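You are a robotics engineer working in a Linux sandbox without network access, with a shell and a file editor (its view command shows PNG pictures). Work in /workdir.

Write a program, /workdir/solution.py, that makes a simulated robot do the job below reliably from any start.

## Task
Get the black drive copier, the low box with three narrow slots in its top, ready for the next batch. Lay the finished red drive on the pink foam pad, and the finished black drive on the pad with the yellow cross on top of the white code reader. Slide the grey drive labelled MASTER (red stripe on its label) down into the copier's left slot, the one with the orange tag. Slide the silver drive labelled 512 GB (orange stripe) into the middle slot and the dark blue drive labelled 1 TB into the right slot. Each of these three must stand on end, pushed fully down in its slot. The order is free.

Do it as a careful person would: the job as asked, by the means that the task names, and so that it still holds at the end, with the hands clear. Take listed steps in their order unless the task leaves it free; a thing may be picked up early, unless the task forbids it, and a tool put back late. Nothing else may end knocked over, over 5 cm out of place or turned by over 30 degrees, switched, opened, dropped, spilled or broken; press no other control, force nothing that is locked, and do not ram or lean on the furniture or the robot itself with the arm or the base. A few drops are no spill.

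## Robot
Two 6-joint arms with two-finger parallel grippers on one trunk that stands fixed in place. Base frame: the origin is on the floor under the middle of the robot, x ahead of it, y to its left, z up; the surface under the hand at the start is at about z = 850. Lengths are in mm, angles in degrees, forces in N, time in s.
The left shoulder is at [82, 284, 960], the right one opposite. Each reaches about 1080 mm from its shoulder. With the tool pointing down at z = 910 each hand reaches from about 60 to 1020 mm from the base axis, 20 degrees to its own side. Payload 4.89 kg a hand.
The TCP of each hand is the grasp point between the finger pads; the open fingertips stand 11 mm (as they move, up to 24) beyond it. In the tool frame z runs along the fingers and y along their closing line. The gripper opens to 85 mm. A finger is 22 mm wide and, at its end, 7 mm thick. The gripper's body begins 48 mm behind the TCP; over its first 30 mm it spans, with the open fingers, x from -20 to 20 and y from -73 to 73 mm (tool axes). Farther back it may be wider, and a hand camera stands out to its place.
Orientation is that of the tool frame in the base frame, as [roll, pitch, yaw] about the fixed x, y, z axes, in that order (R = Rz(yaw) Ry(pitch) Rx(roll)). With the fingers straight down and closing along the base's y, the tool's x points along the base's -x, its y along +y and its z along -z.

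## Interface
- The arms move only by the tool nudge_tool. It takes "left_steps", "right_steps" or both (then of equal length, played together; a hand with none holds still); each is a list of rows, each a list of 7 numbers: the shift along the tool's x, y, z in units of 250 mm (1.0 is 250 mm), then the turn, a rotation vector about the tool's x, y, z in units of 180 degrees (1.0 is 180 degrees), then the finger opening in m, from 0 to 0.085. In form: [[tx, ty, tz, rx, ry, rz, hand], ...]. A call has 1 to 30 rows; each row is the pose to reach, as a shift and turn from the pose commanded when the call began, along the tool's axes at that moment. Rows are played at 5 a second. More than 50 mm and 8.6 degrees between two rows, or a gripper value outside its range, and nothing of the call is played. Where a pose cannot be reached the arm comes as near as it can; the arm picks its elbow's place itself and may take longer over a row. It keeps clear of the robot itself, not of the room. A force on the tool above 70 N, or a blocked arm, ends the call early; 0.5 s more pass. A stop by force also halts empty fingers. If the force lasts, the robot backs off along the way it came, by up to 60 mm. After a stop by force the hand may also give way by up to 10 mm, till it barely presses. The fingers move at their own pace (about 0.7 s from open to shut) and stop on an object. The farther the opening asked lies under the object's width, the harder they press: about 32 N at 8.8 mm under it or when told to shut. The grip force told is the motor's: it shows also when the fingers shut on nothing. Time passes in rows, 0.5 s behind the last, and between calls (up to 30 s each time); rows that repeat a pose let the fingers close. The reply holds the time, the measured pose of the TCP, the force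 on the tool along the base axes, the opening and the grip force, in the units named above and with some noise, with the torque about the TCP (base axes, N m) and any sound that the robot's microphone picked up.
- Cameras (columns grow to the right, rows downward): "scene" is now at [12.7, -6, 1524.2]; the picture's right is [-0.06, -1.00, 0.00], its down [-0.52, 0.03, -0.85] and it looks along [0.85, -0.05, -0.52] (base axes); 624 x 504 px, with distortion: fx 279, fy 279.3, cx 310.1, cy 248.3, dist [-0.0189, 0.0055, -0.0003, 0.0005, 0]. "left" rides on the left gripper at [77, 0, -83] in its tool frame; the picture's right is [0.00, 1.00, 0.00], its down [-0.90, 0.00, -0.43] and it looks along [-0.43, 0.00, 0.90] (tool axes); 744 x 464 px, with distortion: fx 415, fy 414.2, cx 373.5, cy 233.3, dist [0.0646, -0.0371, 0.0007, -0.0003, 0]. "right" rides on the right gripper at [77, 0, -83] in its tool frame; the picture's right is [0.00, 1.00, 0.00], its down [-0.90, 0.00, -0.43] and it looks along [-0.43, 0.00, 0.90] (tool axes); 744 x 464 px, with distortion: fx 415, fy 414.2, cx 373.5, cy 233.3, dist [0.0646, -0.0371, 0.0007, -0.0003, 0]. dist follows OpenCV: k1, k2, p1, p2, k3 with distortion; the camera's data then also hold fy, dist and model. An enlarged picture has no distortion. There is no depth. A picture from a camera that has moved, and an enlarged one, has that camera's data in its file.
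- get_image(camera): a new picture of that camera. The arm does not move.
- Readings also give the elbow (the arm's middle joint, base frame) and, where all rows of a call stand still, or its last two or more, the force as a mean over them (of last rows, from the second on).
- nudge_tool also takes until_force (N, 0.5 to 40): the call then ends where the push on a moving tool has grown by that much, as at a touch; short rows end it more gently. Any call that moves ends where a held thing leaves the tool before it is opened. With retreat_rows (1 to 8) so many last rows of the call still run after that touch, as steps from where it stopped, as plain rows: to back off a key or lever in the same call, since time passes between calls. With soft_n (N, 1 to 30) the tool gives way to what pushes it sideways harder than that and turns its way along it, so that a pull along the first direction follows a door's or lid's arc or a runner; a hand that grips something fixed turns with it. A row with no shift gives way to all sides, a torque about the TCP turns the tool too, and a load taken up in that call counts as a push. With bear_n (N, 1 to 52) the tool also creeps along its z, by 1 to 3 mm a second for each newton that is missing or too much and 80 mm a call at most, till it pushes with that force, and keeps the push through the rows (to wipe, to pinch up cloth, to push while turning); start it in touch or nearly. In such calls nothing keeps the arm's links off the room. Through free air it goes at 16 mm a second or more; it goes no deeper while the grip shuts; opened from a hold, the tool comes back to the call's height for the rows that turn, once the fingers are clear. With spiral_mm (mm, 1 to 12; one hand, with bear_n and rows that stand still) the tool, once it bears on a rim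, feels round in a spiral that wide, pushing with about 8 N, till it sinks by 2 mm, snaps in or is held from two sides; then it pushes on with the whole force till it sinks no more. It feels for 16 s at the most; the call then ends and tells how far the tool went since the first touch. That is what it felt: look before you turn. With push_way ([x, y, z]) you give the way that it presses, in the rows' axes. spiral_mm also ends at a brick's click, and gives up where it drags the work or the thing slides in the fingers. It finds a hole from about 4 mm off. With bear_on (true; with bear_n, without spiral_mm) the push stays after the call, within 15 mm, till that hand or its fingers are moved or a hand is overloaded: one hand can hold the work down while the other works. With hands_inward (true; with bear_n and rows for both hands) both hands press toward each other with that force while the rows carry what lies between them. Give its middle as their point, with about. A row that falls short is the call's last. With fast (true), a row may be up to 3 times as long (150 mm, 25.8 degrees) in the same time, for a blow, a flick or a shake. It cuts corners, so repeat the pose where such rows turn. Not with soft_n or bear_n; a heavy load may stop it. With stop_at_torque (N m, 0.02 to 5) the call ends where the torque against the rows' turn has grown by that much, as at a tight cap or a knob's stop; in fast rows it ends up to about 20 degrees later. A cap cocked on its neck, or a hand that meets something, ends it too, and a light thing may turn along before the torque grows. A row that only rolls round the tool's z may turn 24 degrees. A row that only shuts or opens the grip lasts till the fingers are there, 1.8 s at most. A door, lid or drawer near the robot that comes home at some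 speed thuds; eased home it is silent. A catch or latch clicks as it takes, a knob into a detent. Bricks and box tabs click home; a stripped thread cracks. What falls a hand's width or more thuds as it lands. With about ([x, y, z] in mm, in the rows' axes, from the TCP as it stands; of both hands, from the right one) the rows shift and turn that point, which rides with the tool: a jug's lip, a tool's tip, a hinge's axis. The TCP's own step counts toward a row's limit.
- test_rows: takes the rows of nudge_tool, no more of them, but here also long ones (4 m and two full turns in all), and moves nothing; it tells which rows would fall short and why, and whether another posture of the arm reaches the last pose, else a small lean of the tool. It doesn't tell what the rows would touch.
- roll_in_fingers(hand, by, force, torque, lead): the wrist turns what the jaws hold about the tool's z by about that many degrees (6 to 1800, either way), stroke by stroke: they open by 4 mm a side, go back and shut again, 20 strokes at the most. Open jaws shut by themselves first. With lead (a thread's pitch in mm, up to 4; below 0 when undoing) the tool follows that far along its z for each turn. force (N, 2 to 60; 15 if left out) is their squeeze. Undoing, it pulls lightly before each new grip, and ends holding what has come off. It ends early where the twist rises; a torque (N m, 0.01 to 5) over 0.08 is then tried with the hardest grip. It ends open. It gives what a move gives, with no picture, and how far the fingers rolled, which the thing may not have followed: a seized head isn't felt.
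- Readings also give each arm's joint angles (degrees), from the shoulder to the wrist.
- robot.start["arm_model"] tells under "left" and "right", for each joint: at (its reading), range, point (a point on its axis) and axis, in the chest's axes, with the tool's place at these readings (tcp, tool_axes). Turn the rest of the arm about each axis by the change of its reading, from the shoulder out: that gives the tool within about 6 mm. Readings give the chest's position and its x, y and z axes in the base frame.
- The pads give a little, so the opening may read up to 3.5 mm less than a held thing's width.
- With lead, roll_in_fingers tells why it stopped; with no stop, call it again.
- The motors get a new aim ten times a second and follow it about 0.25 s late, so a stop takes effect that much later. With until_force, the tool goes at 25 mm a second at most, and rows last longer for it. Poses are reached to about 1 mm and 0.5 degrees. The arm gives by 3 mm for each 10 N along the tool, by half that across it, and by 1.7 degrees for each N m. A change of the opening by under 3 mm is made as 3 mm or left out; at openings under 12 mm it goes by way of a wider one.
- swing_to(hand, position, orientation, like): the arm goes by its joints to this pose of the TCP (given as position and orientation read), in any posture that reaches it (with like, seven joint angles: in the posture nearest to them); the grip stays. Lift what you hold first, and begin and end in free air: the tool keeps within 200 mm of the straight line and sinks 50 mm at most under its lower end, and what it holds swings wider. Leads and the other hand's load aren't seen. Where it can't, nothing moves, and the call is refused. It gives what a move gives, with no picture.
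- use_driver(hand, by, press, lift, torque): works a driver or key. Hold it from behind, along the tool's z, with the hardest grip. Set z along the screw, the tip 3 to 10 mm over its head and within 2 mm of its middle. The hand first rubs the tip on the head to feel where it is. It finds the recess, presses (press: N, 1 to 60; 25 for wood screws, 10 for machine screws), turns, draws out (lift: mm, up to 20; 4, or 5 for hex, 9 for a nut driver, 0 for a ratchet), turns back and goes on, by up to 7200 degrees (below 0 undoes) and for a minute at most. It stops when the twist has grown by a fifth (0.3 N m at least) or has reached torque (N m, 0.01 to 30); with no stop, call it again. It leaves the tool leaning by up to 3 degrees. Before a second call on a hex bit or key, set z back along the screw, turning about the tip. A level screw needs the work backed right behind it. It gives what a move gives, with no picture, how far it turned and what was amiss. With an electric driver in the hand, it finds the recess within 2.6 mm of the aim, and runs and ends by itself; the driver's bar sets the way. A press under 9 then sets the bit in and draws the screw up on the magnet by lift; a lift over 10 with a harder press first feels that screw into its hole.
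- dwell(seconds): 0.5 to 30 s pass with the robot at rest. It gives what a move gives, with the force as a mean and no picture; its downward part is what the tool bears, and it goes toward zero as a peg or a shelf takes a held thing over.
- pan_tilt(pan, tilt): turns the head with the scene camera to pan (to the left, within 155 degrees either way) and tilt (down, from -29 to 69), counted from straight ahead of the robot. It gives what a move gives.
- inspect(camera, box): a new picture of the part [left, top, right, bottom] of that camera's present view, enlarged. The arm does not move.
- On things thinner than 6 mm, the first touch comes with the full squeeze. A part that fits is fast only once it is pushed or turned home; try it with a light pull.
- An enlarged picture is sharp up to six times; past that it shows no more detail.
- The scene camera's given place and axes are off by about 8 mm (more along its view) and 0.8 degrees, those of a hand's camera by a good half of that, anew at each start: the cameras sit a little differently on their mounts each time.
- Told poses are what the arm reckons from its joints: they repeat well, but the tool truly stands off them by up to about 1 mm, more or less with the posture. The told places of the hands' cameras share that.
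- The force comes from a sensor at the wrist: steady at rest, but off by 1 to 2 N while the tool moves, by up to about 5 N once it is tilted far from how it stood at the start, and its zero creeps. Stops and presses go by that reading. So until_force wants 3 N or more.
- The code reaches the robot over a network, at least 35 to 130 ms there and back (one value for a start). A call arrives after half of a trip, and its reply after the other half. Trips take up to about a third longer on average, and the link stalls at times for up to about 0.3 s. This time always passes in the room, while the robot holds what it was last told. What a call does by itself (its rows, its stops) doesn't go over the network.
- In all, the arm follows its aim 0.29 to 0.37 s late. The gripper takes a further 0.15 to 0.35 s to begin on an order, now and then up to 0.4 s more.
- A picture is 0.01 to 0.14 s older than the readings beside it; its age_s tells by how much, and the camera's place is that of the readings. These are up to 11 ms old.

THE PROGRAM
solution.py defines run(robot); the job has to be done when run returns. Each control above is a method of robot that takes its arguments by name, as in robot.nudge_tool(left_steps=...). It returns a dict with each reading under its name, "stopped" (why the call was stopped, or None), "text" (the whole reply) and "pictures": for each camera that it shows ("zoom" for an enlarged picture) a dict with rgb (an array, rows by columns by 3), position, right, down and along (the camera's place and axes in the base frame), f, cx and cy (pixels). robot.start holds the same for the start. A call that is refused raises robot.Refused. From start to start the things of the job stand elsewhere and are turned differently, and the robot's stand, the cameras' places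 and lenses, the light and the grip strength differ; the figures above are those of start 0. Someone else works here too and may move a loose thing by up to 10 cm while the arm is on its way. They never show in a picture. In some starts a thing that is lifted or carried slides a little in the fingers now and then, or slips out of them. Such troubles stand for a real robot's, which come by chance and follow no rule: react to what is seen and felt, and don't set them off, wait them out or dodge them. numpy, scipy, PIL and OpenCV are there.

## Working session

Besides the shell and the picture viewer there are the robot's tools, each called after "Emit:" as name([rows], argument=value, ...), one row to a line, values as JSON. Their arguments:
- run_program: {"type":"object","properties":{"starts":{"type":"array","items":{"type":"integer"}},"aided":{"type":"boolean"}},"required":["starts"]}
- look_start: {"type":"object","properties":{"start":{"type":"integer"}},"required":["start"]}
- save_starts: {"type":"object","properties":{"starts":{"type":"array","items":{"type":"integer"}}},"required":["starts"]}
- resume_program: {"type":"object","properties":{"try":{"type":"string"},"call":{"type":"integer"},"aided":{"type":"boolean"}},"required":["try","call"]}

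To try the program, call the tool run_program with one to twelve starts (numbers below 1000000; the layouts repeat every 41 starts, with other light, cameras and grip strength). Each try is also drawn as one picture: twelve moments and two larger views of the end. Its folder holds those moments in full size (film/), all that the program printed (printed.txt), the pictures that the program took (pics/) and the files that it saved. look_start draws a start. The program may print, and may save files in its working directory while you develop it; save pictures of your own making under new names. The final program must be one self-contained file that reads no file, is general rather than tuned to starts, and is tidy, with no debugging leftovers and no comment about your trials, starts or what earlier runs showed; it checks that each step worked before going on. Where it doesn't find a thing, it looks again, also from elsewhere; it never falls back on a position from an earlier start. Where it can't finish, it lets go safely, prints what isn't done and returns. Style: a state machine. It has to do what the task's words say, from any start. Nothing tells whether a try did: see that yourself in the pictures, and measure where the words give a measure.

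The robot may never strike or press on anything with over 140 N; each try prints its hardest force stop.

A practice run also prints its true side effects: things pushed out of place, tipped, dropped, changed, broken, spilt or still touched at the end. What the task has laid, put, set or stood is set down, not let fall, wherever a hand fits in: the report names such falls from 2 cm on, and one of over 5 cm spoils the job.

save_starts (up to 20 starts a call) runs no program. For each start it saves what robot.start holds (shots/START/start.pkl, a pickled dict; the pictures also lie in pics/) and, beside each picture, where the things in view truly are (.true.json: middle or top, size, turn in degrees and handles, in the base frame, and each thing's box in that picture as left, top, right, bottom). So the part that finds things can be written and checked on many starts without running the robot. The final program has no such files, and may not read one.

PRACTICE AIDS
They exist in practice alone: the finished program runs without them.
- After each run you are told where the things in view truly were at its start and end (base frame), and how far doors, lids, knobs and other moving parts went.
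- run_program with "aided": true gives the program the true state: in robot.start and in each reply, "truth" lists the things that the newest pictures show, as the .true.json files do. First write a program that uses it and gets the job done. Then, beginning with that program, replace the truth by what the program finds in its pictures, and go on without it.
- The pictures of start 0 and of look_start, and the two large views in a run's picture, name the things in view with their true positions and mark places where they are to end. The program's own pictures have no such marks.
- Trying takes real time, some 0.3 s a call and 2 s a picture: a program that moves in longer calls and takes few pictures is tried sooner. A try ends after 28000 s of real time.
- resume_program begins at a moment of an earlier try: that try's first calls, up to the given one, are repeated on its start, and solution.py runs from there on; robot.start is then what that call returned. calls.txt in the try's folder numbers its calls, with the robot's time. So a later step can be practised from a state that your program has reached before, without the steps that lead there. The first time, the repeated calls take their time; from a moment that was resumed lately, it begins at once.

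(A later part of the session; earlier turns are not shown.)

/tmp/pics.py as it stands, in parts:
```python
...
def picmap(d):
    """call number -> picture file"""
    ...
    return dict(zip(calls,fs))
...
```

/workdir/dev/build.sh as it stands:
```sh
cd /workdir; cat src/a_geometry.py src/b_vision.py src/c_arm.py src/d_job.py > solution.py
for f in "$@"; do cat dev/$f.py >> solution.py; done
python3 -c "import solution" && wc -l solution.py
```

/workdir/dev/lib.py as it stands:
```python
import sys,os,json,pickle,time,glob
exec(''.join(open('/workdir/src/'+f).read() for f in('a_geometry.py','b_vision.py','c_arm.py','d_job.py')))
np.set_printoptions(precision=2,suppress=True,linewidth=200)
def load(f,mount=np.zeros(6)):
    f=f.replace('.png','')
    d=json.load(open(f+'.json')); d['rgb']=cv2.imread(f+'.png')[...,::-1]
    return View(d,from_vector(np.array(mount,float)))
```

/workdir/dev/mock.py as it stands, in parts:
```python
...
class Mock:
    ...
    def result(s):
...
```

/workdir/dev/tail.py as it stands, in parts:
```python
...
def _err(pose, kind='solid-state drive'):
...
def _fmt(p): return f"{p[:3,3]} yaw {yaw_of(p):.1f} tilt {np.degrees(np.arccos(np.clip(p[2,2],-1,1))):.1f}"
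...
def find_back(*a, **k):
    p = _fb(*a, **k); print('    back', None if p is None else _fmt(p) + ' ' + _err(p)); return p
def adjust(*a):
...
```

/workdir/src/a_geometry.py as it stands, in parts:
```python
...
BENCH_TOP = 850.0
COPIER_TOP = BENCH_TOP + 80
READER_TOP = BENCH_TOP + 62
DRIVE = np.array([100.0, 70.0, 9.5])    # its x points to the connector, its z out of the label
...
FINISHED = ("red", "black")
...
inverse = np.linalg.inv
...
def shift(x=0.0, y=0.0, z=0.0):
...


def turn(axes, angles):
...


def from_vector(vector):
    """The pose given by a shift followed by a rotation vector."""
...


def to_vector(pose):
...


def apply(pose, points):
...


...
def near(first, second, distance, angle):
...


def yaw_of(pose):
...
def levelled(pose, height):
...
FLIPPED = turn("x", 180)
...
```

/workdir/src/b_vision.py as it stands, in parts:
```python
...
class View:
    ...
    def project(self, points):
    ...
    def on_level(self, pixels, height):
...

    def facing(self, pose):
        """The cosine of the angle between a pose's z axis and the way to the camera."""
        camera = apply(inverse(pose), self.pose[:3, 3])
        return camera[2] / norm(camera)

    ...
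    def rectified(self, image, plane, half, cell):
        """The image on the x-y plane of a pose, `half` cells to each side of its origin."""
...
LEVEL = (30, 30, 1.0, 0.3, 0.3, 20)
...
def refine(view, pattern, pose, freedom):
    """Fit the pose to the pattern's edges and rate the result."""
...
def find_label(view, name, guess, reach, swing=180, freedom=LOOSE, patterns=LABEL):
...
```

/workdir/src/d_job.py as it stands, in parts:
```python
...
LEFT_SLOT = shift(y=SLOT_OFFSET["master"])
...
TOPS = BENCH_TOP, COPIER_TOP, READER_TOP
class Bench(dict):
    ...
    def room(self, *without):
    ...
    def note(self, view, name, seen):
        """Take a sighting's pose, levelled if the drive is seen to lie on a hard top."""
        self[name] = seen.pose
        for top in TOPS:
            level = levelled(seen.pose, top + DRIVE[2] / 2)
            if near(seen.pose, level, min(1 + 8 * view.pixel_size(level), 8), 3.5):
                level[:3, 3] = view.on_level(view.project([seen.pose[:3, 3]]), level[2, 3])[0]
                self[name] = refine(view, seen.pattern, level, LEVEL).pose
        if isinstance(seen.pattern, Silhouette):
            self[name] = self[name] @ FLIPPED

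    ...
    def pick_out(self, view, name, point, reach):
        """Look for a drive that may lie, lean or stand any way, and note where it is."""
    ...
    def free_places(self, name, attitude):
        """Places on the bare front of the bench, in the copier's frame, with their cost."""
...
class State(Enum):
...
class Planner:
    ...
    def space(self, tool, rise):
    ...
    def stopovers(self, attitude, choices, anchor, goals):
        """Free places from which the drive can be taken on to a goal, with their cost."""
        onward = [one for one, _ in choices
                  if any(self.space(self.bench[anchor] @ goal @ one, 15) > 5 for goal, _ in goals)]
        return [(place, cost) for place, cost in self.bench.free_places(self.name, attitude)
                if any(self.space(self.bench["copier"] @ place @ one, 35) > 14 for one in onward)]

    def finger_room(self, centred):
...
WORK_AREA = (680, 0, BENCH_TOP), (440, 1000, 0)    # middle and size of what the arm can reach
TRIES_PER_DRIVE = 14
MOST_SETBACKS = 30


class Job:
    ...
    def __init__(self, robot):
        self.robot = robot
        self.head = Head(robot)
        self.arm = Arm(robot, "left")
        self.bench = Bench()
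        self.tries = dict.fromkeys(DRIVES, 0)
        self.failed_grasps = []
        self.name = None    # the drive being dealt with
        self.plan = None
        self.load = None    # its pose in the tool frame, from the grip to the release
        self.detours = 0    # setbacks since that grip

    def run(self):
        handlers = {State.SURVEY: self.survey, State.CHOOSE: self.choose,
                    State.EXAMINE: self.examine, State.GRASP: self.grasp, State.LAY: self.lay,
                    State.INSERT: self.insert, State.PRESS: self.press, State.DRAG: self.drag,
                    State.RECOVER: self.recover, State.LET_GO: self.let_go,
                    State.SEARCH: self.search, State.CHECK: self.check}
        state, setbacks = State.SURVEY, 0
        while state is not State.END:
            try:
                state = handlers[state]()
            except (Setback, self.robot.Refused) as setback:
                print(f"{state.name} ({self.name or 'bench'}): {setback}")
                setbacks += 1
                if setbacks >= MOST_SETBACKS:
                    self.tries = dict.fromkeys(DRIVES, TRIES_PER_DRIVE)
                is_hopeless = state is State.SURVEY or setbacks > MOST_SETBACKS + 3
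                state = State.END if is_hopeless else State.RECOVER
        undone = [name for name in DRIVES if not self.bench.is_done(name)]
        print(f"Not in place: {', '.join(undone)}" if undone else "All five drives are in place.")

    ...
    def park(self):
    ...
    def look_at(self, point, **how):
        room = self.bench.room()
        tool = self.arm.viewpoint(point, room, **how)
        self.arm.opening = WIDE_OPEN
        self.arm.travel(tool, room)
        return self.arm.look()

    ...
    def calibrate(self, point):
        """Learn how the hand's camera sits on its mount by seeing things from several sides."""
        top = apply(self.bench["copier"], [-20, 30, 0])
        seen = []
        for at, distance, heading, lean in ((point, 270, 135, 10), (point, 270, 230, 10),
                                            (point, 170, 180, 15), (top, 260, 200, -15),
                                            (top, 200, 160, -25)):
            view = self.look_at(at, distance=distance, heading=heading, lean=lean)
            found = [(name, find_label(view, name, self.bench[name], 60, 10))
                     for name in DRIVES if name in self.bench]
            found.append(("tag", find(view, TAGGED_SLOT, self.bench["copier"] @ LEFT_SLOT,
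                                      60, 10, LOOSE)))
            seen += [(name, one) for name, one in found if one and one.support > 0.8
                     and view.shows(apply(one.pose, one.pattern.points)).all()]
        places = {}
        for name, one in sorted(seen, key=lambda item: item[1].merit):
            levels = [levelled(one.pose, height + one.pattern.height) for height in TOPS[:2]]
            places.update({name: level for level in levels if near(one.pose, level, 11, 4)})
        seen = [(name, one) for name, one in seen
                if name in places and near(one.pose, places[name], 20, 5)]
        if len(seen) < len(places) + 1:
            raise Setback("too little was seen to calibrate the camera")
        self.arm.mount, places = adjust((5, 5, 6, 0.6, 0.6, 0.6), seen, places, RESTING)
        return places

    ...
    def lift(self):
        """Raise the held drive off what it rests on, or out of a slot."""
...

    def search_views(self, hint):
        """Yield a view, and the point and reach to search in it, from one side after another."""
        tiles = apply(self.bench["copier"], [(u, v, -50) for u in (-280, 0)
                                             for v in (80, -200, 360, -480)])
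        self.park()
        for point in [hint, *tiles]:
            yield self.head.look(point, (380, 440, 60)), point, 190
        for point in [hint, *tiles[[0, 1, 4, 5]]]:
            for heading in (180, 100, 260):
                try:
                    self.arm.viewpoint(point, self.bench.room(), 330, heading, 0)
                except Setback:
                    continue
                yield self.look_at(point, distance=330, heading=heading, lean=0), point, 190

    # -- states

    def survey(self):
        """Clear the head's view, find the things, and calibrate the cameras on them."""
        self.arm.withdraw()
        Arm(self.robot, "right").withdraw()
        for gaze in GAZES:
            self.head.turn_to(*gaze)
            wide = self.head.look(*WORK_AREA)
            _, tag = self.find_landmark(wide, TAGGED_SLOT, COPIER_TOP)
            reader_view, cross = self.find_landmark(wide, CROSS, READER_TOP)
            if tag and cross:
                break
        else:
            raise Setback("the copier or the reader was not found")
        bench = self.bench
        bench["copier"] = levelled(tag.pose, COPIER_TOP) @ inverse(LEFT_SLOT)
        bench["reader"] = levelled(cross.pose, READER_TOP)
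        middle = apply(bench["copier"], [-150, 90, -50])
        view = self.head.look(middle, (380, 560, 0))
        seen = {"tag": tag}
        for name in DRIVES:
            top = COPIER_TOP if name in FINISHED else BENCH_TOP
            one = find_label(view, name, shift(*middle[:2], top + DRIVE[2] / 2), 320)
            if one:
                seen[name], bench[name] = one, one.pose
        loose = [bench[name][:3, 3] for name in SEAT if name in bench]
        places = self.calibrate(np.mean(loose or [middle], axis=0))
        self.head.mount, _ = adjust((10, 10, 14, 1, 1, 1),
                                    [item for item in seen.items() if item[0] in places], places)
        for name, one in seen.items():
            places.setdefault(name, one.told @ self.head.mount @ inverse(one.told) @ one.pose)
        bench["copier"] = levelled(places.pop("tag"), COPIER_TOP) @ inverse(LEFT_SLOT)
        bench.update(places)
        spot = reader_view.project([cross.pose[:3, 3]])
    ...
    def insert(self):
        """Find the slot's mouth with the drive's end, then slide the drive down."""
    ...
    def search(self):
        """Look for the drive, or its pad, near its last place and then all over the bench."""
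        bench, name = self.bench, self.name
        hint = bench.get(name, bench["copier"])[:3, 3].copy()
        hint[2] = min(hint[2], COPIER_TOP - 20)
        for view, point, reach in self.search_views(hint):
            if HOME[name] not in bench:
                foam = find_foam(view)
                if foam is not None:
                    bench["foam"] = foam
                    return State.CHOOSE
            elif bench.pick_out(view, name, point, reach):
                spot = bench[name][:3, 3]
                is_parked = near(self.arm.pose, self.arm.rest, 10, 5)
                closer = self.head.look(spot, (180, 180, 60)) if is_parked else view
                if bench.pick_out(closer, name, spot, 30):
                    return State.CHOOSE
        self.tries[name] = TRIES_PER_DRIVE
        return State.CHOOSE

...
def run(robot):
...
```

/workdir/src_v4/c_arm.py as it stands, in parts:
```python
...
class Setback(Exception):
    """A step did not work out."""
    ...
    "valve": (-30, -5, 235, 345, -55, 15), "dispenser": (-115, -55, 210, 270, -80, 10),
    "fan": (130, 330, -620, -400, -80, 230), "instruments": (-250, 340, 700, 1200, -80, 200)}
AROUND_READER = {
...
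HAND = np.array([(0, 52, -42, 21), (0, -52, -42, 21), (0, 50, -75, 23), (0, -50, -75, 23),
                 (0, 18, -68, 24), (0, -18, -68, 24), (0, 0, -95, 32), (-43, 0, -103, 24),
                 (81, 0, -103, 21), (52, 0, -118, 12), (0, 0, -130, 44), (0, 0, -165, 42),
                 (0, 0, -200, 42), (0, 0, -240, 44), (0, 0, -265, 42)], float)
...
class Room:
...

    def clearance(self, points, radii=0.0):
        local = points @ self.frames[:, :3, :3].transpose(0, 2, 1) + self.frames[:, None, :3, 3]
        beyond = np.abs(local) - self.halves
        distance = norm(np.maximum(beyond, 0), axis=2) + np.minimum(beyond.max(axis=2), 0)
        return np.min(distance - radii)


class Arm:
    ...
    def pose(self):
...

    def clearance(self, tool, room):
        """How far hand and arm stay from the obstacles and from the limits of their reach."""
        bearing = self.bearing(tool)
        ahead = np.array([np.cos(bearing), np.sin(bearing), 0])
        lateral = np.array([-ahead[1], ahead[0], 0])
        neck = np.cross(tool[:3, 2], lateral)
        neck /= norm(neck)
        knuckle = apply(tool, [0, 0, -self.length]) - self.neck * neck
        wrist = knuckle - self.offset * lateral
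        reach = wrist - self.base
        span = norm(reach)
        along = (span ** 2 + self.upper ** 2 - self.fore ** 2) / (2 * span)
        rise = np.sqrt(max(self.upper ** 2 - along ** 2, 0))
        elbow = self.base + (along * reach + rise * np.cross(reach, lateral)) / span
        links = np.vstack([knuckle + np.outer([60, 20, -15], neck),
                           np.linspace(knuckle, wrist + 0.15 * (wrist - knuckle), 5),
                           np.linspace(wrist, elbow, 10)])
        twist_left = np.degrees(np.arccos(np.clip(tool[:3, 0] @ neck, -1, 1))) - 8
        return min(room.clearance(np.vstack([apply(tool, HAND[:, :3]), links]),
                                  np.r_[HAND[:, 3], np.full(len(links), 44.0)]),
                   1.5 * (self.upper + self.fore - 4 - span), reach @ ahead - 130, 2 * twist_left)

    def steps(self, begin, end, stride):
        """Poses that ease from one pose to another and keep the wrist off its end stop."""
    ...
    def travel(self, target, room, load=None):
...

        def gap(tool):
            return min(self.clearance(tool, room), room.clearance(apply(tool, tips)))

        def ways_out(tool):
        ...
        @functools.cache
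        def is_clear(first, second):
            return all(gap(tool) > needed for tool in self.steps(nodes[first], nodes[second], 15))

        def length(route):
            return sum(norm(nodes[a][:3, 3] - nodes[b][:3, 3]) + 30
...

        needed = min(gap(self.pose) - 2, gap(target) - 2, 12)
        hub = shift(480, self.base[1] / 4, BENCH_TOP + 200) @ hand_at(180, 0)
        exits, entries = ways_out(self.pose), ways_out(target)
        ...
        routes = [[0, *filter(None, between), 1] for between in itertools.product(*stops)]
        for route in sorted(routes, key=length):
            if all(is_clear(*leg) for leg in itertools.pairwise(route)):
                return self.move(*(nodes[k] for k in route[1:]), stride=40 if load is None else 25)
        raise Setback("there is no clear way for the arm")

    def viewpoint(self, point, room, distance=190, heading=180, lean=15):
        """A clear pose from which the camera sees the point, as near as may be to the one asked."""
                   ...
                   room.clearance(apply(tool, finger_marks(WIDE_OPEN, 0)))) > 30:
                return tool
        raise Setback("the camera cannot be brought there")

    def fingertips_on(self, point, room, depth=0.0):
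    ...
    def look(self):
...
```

```bash
cd /workdir && python3 - <<'E'
p='src/c_arm.py'; s=open(p).read()
def rep(a,b):
    global s
    assert s.count(a)==1,(s.count(a),a)
    s=s.replace(a,b)
rep('''    def clearance(self, points, radii=0.0):
        local =''','''    def gaps(self, points, radii=0.0):
        """How far the points, or balls about them, stay from each box."""
        local =''')
rep('''        return np.min(distance - radii)
''','''        return np.min(distance - radii, axis=1)

    def clearance(self, points):
        return self.gaps(points).min()
''')
rep('''    def clearance(self, tool, room):
        """How far hand and arm stay from the obstacles and from the limits of their reach."""
''','''    def gaps(self, tool, room):
        """How far hand and arm stay from each obstacle and from the limits of their reach."""
''')
rep('''        return min(room.clearance(np.vstack([apply(tool, HAND[:, :3]), links]),
                                  np.r_[HAND[:, 3], np.full(len(links), 44.0)]),
                   1.5 * (self.upper + self.fore - 4 - span), reach @ ahead - 130, 2 * twist_left)
''','''        limits = 1.5 * (self.upper + self.fore - 4 - span), reach @ ahead - 130, 2 * twist_left
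        return np.r_[room.gaps(np.vstack([apply(tool, HAND[:, :3]), links]),
                               np.r_[HAND[:, 3], np.full(len(links), 44.0)]), limits]

    def clearance(self, tool, room):
        return self.gaps(tool, room).min()
''')
rep('''        def gap(tool):
            return min(self.clearance(tool, room), room.clearance(apply(tool, tips)))
''','''        def gaps(tool):
            return np.r_[self.gaps(tool, room), room.gaps(apply(tool, tips))]
''')
rep('''        def is_clear(first, second):
            return all(gap(tool) > needed for tool in self.steps(nodes[first], nodes[second], 15))
''','''        def is_clear(first, second, margin):
            return all(np.all(gaps(tool) > np.minimum(at_ends - 2, margin))
                       for tool in self.steps(nodes[first], nodes[second], 15))
''')
rep('''        needed = min(gap(self.pose) - 2, gap(target) - 2, 12)
''','''        at_ends = np.minimum(gaps(self.pose), gaps(target))
''')
rep('''        for route in sorted(routes, key=length):
            if all(is_clear(*leg) for leg in itertools.pairwise(route)):
''','''        for margin, route in itertools.product((12, 3), sorted(routes, key=length)):
            if all(is_clear(*leg, margin) for leg in itertools.pairwise(route)):
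''')
open(p,'w').write(s)

p='src/d_job.py'; s=open(p).read()
rep('''        return [(place, cost) for place, cost in self.bench.free_places(self.name, attitude)
                if any(self.space(self.bench["copier"] @ place @ one, 35) > 14 for one in onward)]
''','''        copier = self.bench["copier"]
        return [(place, cost) for place, cost in self.bench.free_places(self.name, attitude)
                if not near(copier @ place, self.pose, 20, 20)
                and any(self.space(copier @ place @ one, 35) > 14 for one in onward)]
''')
rep('''        places = {}
        for name, one in sorted(seen, key=lambda item: item[1].merit):
            levels = [levelled(one.pose, height + one.pattern.height) for height in TOPS[:2]]
            places.update({name: level for level in levels if near(one.pose, level, 11, 4)})
        seen = [(name, one) for name, one in seen
                if name in places and near(one.pose, places[name], 20, 5)]
''','''        clearest = dict(sorted(seen, key=lambda item: item[1].merit))
        places = {}
        for (name, one), top in itertools.product(clearest.items(), (BENCH_TOP, COPIER_TOP)):
            level = levelled(one.pose, top + one.pattern.height)
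            if near(one.pose, level, 30, 6):
                places[name] = level
        seen = [(name, one) for name, one in seen
                if name in places and near(one.pose, clearest[name].pose, 25, 6)]
''')
rep('''                is_hopeless = state is State.SURVEY or setbacks > MOST_SETBACKS + 3
                state = State.END if is_hopeless else State.RECOVER
''','''                if state is State.SURVEY:
                    state = State.SURVEY if setbacks < MOST_SURVEYS else State.END
                else:
                    state = State.RECOVER if setbacks <= MOST_SETBACKS + 3 else State.END
''')
rep('''MOST_SETBACKS = 30
''','''MOST_SURVEYS = 3
MOST_SETBACKS = 30
''')
a=s.index('    def search_views'); b=s.index('    # -- states')
s=s[:a]+'''    def search_views(self):
        """Yield the views not yet tried for this drive, each with the point to search about."""
        if self.name not in self.lookouts:
            hint = self.bench.get(self.name, self.bench["copier"])[:3, 3].copy()
            hint[2] = min(hint[2], COPIER_TOP - 20)
            tiles = apply(self.bench["copier"], SEARCH_TILES)
            self.lookouts[self.name] = itertools.chain(
                itertools.product([hint, *tiles], [None]),
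                itertools.product([hint, *tiles[:4]], (180, 100, 260)))
        for point, heading in self.lookouts[self.name]:
            if heading is None:
                self.park()
                yield self.head.look(point, (380, 440, 60)), point
            elif self.arm.viewpoint(point, self.bench.room(), 330, heading, 0) is not None:
                yield self.look_at(point, distance=330, heading=heading, lean=0), point

'''+s[b:]
rep('''TRIES_PER_DRIVE = 14
''','''SEARCH_TILES = [(x, y, -50) for y in (80, -200, 360, -480) for x in (-280, 0)]    # from the copier
TRIES_PER_DRIVE = 14
''')
rep('''        tool = self.arm.viewpoint(point, room, **how)
''','''        tool = self.arm.viewpoint(point, room, **how)
        if tool is None:
            raise Setback("the camera cannot be brought there")
''')
rep('''        self.failed_grasps = []
''','''        self.failed_grasps = []
        self.lookouts = {}    # for each lost drive, where it has not been looked for yet
''')
rep('''        self.detours = 0
        self.lift()
''','''        self.detours = 0
        self.lookouts.clear()
        self.lift()
''')
rep('''        hint = bench.get(name, bench["copier"])[:3, 3].copy()
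        hint[2] = min(hint[2], COPIER_TOP - 20)
        for view, point, reach in self.search_views(hint):
''','''        for view, point in self.search_views():
''')
rep('''bench.pick_out(view, name, point, reach):''','''bench.pick_out(view, name, point, 190):''')
open(p,'w').write(s)
p='src/c_arm.py'; s=open(p).read()
rep('''                return tool
        raise Setback("the camera cannot be brought there")
''','''                return tool
        return None
''')
open(p,'w').write(s)
p='dev/tail.py'; s=open(p).read()
rep('''print('    back', None if p is None else _fmt(p) + ' ' + _err(p)); return p''','''print('    back', None if p is None else _fmt(p.pose) + f' sup {p.support:.2f} ' + _err(p.pose)); return p''')
open(p,'w').write(s)
E
sh dev/build.sh && (python3 dev/t_mock.py 0 1 2 > /tmp/a.txt 2>&1 & python3 dev/t_mock.py 3 4 5 > /tmp/b.txt 2>&1; wait; cat /tmp/a.txt /tmp/b.txt | cut -c1-200); python3 dev/t_cal.py runs/020_start1025 | cut -c1-400
```

```text
1459 solution.py
All five drives are in place.
== 0 ok [] [] t 213 calls 110 pics 60 minclear 13.4 cpu 33
All five drives are in place.
== 1 ok [] [] t 240 calls 120 pics 65 minclear 11.4 cpu 33
All five drives are in place.
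== 2 ok [] [] t 226 calls 120 pics 65 minclear 14.4 cpu 35
All five drives are in place.
== 3 ok [] [] t 233 calls 120 pics 65 minclear 15.0 cpu 35
All five drives are in place.
== 4 ok [] [] t 239 calls 120 pics 65 minclear 13.9 cpu 34
All five drives are in place.
== 5 ok [] [] t 232 calls 120 pics 65 minclear 10.7 cpu 34
runs/020_start1025 [  0.48   1.7  -14.28  -0.33   0.07   0.28] {'master': array([ 0. ,  0.6, -0. ]), 'silver': array([0.3, 0. , 0. ]), 'tag': array([ 1.3,  0.5, -0. ]), 'blue': array([0.6, 0.3, 0. ]), 'red': array([ 0.6,  0.7, -0. ]), 'black': array([-0.1,  0.6, -0. ])}
```

```bash
cd /workdir && cat > dev/t_mockx.py <<'E'
import sys,time; sys.path[:0]=['/workdir','/workdir/dev']
import cv2; cv2.setNumThreads(1)
from mock import *
for n in map(int,sys.argv[1:]):
    m=Mock(n%20,n); t=time.time(); r=np.random.default_rng(n)
    m.mount['left']=from_vector(r.choice([-1,1],6)*[6,6,16,.7,.7,.7]); m.mount['scene']=from_vector(r.choice([-1,1],6)*[10,10,28,1.2,1.2,1.2])
    S.run(m); print('==',n,'BAD' if m.result() else 'ok',m.result(),m.events,'t',round(m.t),'minclear',round(m.minclear,1),to_vector(m.mount['left'])[2].round(),to_vector(m.mount['scene']).round())
E
(timeout 560 python3 dev/t_mockx.py 0 1 2 3 4 5 6 > /tmp/a.txt 2>&1 & timeout 560 python3 dev/t_mockx.py 7 8 9 10 11 12 13 > /tmp/b.txt 2>&1; wait; cat /tmp/a.txt /tmp/b.txt | grep -v "^All five" | cut -c1-200)
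```

```text
== 0 ok [] [] t 212 minclear 16.2 16.0 [-10. -10. -28.   1.   1.   1.]
== 1 ok [] [] t 240 minclear 11.7 16.0 [ 10.  10. -28.  -1.   1.  -1.]
== 2 ok [] [] t 234 minclear 14.3 -16.0 [-10. -10. -28.   1.   1.   1.]
== 3 ok [] [] t 233 minclear 15.7 -16.0 [ 10.  10. -28.  -1.  -1.  -1.]
SURVEY (bench): too little was seen to calibrate the camera
SURVEY (bench): too little was seen to calibrate the camera
SURVEY (bench): too little was seen to calibrate the camera
Not in place: red, black, silver, blue, master
== 4 BAD ['silver', 'blue', 'master', 'red', 'black'] [] t 61 minclear -68.9 16.0 [ 10. -10. -28.   1.  -1.  -1.]
== 5 ok [] [] t 232 minclear 10.8 -16.0 [ 10. -10.  28.  -1.  -1.  -1.]
== 6 ok [] [] t 317 minclear 8.3 16.0 [ 10. -10. -28.   1.  -1.   1.]
== 7 ok [] [] t 230 minclear 12.0 16.0 [ 10. -10. -28.  -1.  -1.   1.]
== 8 ok [] [] t 237 minclear 11.6 -16.0 [10. 10. 28.  1. -1. -1.]
DRAG (blue): force
DRAG (blue): force
DRAG (blue): force
DRAG (blue): force
DRAG (blue): force
DRAG (blue): force
DRAG (blue): force
DRAG (blue): force
DRAG (blue): force
DRAG (blue): force
DRAG (blue): force
DRAG (blue): force
DRAG (blue): force
DRAG (blue): force
Not in place: blue
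== 9 BAD ['blue'] ['CRASH at [618.  97. 881.]', 'CRASH at [618.  97. 881.]', 'CRASH at [618.  97. 881.]', 'CRASH at [618.  97. 881.]', 'CRASH at [618.  97. 881.]', 'CRASH at [618.  97. 881.]', 'CRASH 
== 10 ok [] [] t 231 minclear 14.3 -16.0 [ 10. -10.  28.   1.  -1.  -1.]
SURVEY (bench): too little was seen to calibrate the camera
SURVEY (bench): too little was seen to calibrate the camera
SURVEY (bench): too little was seen to calibrate the camera
Not in place: red, black, silver, blue, master
== 11 BAD ['silver', 'blue', 'master', 'red', 'black'] [] t 63 minclear -37.0 16.0 [ 10. -10. -28.  -1.  -1.   1.]
== 12 ok [] [] t 237 minclear 16.2 16.0 [-10. -10.  28.  -1.  -1.  -1.]
== 13 ok [] [] t 228 minclear 13.9 16.0 [ 10. -10. -28.  -1.   1.   1.]
```

```bash
cd /workdir && python3 - <<'E'
def rep(a,b):
    global s
    assert s.count(a)==1,(s.count(a),a)
    s=s.replace(a,b)
p='src/b_vision.py'; s=open(p).read()
rep('''    def facing(self, pose):''','''    def levelled(self, pose, height):
        """The level pose at this height that is seen where the given pose is."""
        spot = self.on_level(self.project([pose[:3, 3]]), height)[0]
        return shift(*spot) @ turn("z", yaw_of(pose))

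    def facing(self, pose):''')
open(p,'w').write(s)
p='src/d_job.py'; s=open(p).read()
rep('''                level[:3, 3] = view.on_level(view.project([seen.pose[:3, 3]]), level[2, 3])[0]
                self[name] = refine(view, seen.pattern, level, LEVEL).pose
''','''                guess = view.levelled(seen.pose, level[2, 3])
                self[name] = refine(view, seen.pattern, guess, LEVEL).pose
''')
rep('''        bench["copier"] = levelled(tag.pose, COPIER_TOP) @ inverse(LEFT_SLOT)
        bench["reader"] = levelled(cross.pose, READER_TOP)
''','''        bench["copier"] = wide.levelled(tag.pose, COPIER_TOP) @ inverse(LEFT_SLOT)
        bench["reader"] = wide.levelled(cross.pose, READER_TOP)
''')
rep('''                seen[name], bench[name] = one, one.pose
''','''                seen[name], bench[name] = one, view.levelled(one.pose, height)
''')
rep('''            top = COPIER_TOP if name in FINISHED else BENCH_TOP
            one = find_label(view, name, shift(*middle[:2], top + DRIVE[2] / 2), 320)
''','''            height = (COPIER_TOP if name in FINISHED else BENCH_TOP) + DRIVE[2] / 2
            one = find_label(view, name, shift(*middle[:2], height), 320)
''')
open(p,'w').write(s)
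E
sed -i 's/S.run(m); print/S.run(m); print/' dev/t_mockx.py; sh dev/build.sh tail; mkdir -p /tmp/w1 /tmp/w2; (cd /tmp/w1; timeout 560 python3 /workdir/dev/t_mockx.py 4 > a.txt 2>&1 & cd /tmp/w2; timeout 560 python3 /workdir/dev/t_mockx.py 9 > a.txt 2>&1; wait); tail -n1 /tmp/w?/a.txt | cut -c1-200; head -32 /tmp/w1/log.txt | cut -c1-140;  grep adjust /tmp/w2/log.txt | cut -c1-100; grep -B12 -m1 "STATE: drag" /tmp/w2/log.txt | cut -c1-150
```

```text
1532 solution.py
==> /tmp/w1/a.txt <==
== 4 ok [] [] t 240 minclear 14.2 16.0 [ 10. -10. -28.   1.  -1.  -1.]

==> /tmp/w2/a.txt <==
== 9 BAD ['blue'] ['CRASH at [618.  97. 881.]', 'CRASH at [618.  97. 881.]', 'CRASH at [618.  97. 881.]', 'CRASH at [618.  97. 881.]', 'CRASH at [618.  97. 881.]', 'CRASH at [618.  97. 881.]', 'CRASH 
STATE: survey None t 0
 #1 t2.0 l n7 [380.0, 462.1, 1200.0] [180.0, 0.0, 180.0] F[0, 0, 0] g85.0/0.0  
 #2 t5.4 r n14 [380.0, -461.9, 1200.0] [180.0, 0.0, 180.0] F[0, 0, 0] g85.0/0.0  
 #3 pan_tilt {'pan': 0, 'tilt': 44}
 #4 get_image {'camera': 'scene'}
 #5 inspect {'camera': 'scene', 'box': [134, 115, 486, 399]}
 #6 inspect {'camera': 'scene', 'box': [188, 180, 292, 264]}
    find tag [787.4 239.1 887.8] yaw 4.3 tilt 1.2 like 1.00 sup 1.00 
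 #7 inspect {'camera': 'scene', 'box': [348, 205, 462, 297]}
    find cross [ 662.1 -297.7  869.2] yaw 3.9 tilt 2.0 like 1.00 sup 1.00 
 #8 inspect {'camera': 'scene', 'box': [129, 184, 344, 357]}
    label red [800.  130.5 888.9] yaw -85.9 tilt 1.7 like 0.99 sup 0.90 
    label black [805.9  20.4 890.1] yaw -85.6 tilt 1.5 like 0.99 sup 0.95 
    label silver [536.3 242.5 817. ] yaw 2.4 tilt 1.5 like 1.00 sup 0.88 
    label blue [599.  131.4 816.7] yaw 4.5 tilt 1.6 like 1.00 sup 1.00 
    label master [589.7 354.8 818.2] yaw 23.3 tilt 1.4 like 1.00 sup 0.81 
 #9 t8.2 l n11 [567.4, 206.3, 1028.1] [180.0, -10.0, 135.0] F[0, 0, 0] g85.0/0.0  
 #10 get_image {'camera': 'left'}
    label red None
    label black None
    label silver [518.1 245.9 868.5] yaw 4.5 tilt 0.9 like 0.99 sup 0.95 
    label blue [586.1 137.5 870.5] yaw 6.5 tilt 1.0 like 1.00 sup 1.00 
    label master None
    find tag [788.4 257.2 928.5] yaw 6.4 tilt 4.2 like 0.72 sup 0.65 
 #11 t11.6 l n14 [565.2, 255.1, 1028.1] [180.0, -10.0, -130.0] F[0, 0, 0] g85.0/0.0  
 #12 get_image {'camera': 'left'}
    label red None
    label black None
    label silver [532.8 236.4 868.6] yaw 4.5 tilt 1.3 like 1.00 sup 1.00 
    label blue [600.8 127.9 869.8] yaw 6.5 tilt 1.2 like 1.00 sup 1.00 
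    label master [583.9 352.  869.4] yaw 25.5 tilt 1.1 like 1.00 sup 0.98 
    find tag None
    adjust [-6.06, 6.07, 15.93, -0.68, -0.62, 0.42] secs 1.8 {'silver': '', 'master': '', 'black': '
    adjust [5.52, 5.95, 25.52, 0.99, 1.51, 0.99] secs 0.1 {'silver': '', 'master': '', 'black': '', 
 #74 t99.4 l n10 [807.2, 131.5, 1034.3] [-180.0, 0.0, -180.0] F[0, 0, 0] g0.0/0.0  
 #75 t101.6 l n12 [807.3, 131.5, 1013.8] [-180.0, 0.0, -180.0] F[0, 0, 0] g0.0/0.0 {'until_force': 5} touch
 #76 t102.4 l n12 [807.3, 131.5, 1013.8] [-180.0, 0.0, -180.0] F[0, 0, 0] g0.0/0.0 {'until_force': 35} touch
 #77 t103.6 l n3 [807.3, 131.6, 1038.8] [-180.0, 0.0, -180.0] F[0, 0, 0] g0.0/0.0  
 #78 t105.4 l n6 [778.9, 128.9, 1038.5] [-180.0, 31.2, -174.6] F[0, 0, 0] g85.0/0.0  
 #79 get_image {'camera': 'left'}
    label silver [808.8 131.7 940.3] yaw 58.8 tilt 90.1 like 0.99 sup 1.00 
STATE: choose silver t 105.4
STATE: examine blue t 105.4
 #80 t107.2 l n6 [643.5, 97.4, 954.3] [-180.0, 0.0, 180.0] F[0, 0, 0] g85.0/0.0  
 #81 get_image {'camera': 'left'}
    label blue [618.   97.  854.7] yaw 6.3 tilt 0.1 like 1.00 sup 1.00 
STATE: drag blue t 107.2
```

```bash
cd /workdir && cat > dev/pen.py <<'E'
exec(open('/workdir/dev/lib.py').read())
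import re; sys.path.insert(0,'dev'); from pics import picmap
ims=[]
for d in sorted(glob.glob('runs/018*')):
    L=open(d+'/log.txt').read(); mo=re.findall(r'adjust (\[.*?\])',L); m=re.search(r"'copier': '\[(.*?)\] yaw (\S+)",L)
    C=shift(*map(float,m[1].split()))@turn('z',float(m[2])); v=load(picmap(d)[5],eval(mo[1]))
    im=v.rectified(v.rgb,C@shift(-220,0,-76)@turn('z',-90)@FLIPPED,(180,90),2.5).copy()
    for (x0,x1,y0,y1) in [(-245,-97,-218,-200)]:
        cv2.rectangle(im,(int(180-y0/2.5),int(90-(x0+220)/2.5)),(int(180-y1/2.5),int(90-(x1+220)/2.5)),(255,255,0),1)
    ims.append(im[...,::-1])
cv2.imwrite('view/m.png',np.vstack([np.hstack(ims[i:i+3]) for i in range(0,12,3)]))
E
python3 dev/pen.py
```

```text
(no output)
```

View /workdir/view/m.png

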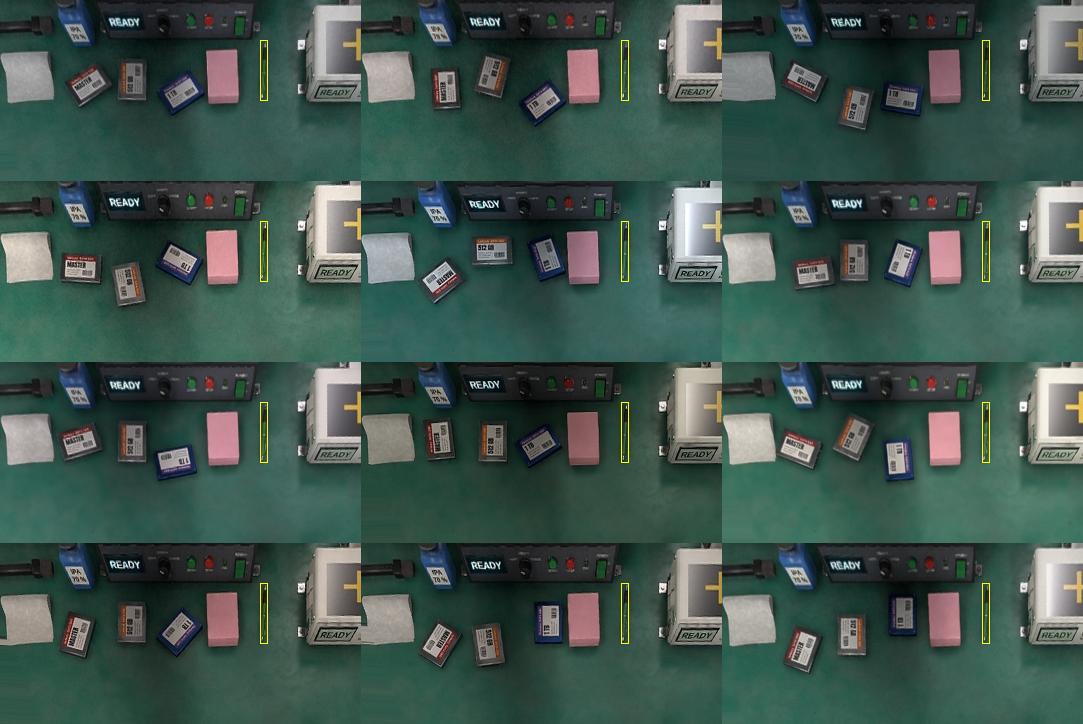

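```bash
cd /workdir && python3 - <<'E'
p='src/c_arm.py'; s=open(p).read()
a='''    "fan": (130, 330, -620, -400, -80, 230), "instruments": (-250, 340, 700, 1200, -80, 200)}'''
assert a in s
s=s.replace(a,'''    "fan": (130, 330, -620, -400, -80, 230), "instruments": (-250, 340, 700, 1200, -80, 200),
    "pen": (-245, -97, -216, -202, -80, -69)}''')
open(p,'w').write(s)
E
sh dev/build.sh tail fault3
```

```text
1558 solution.py
```

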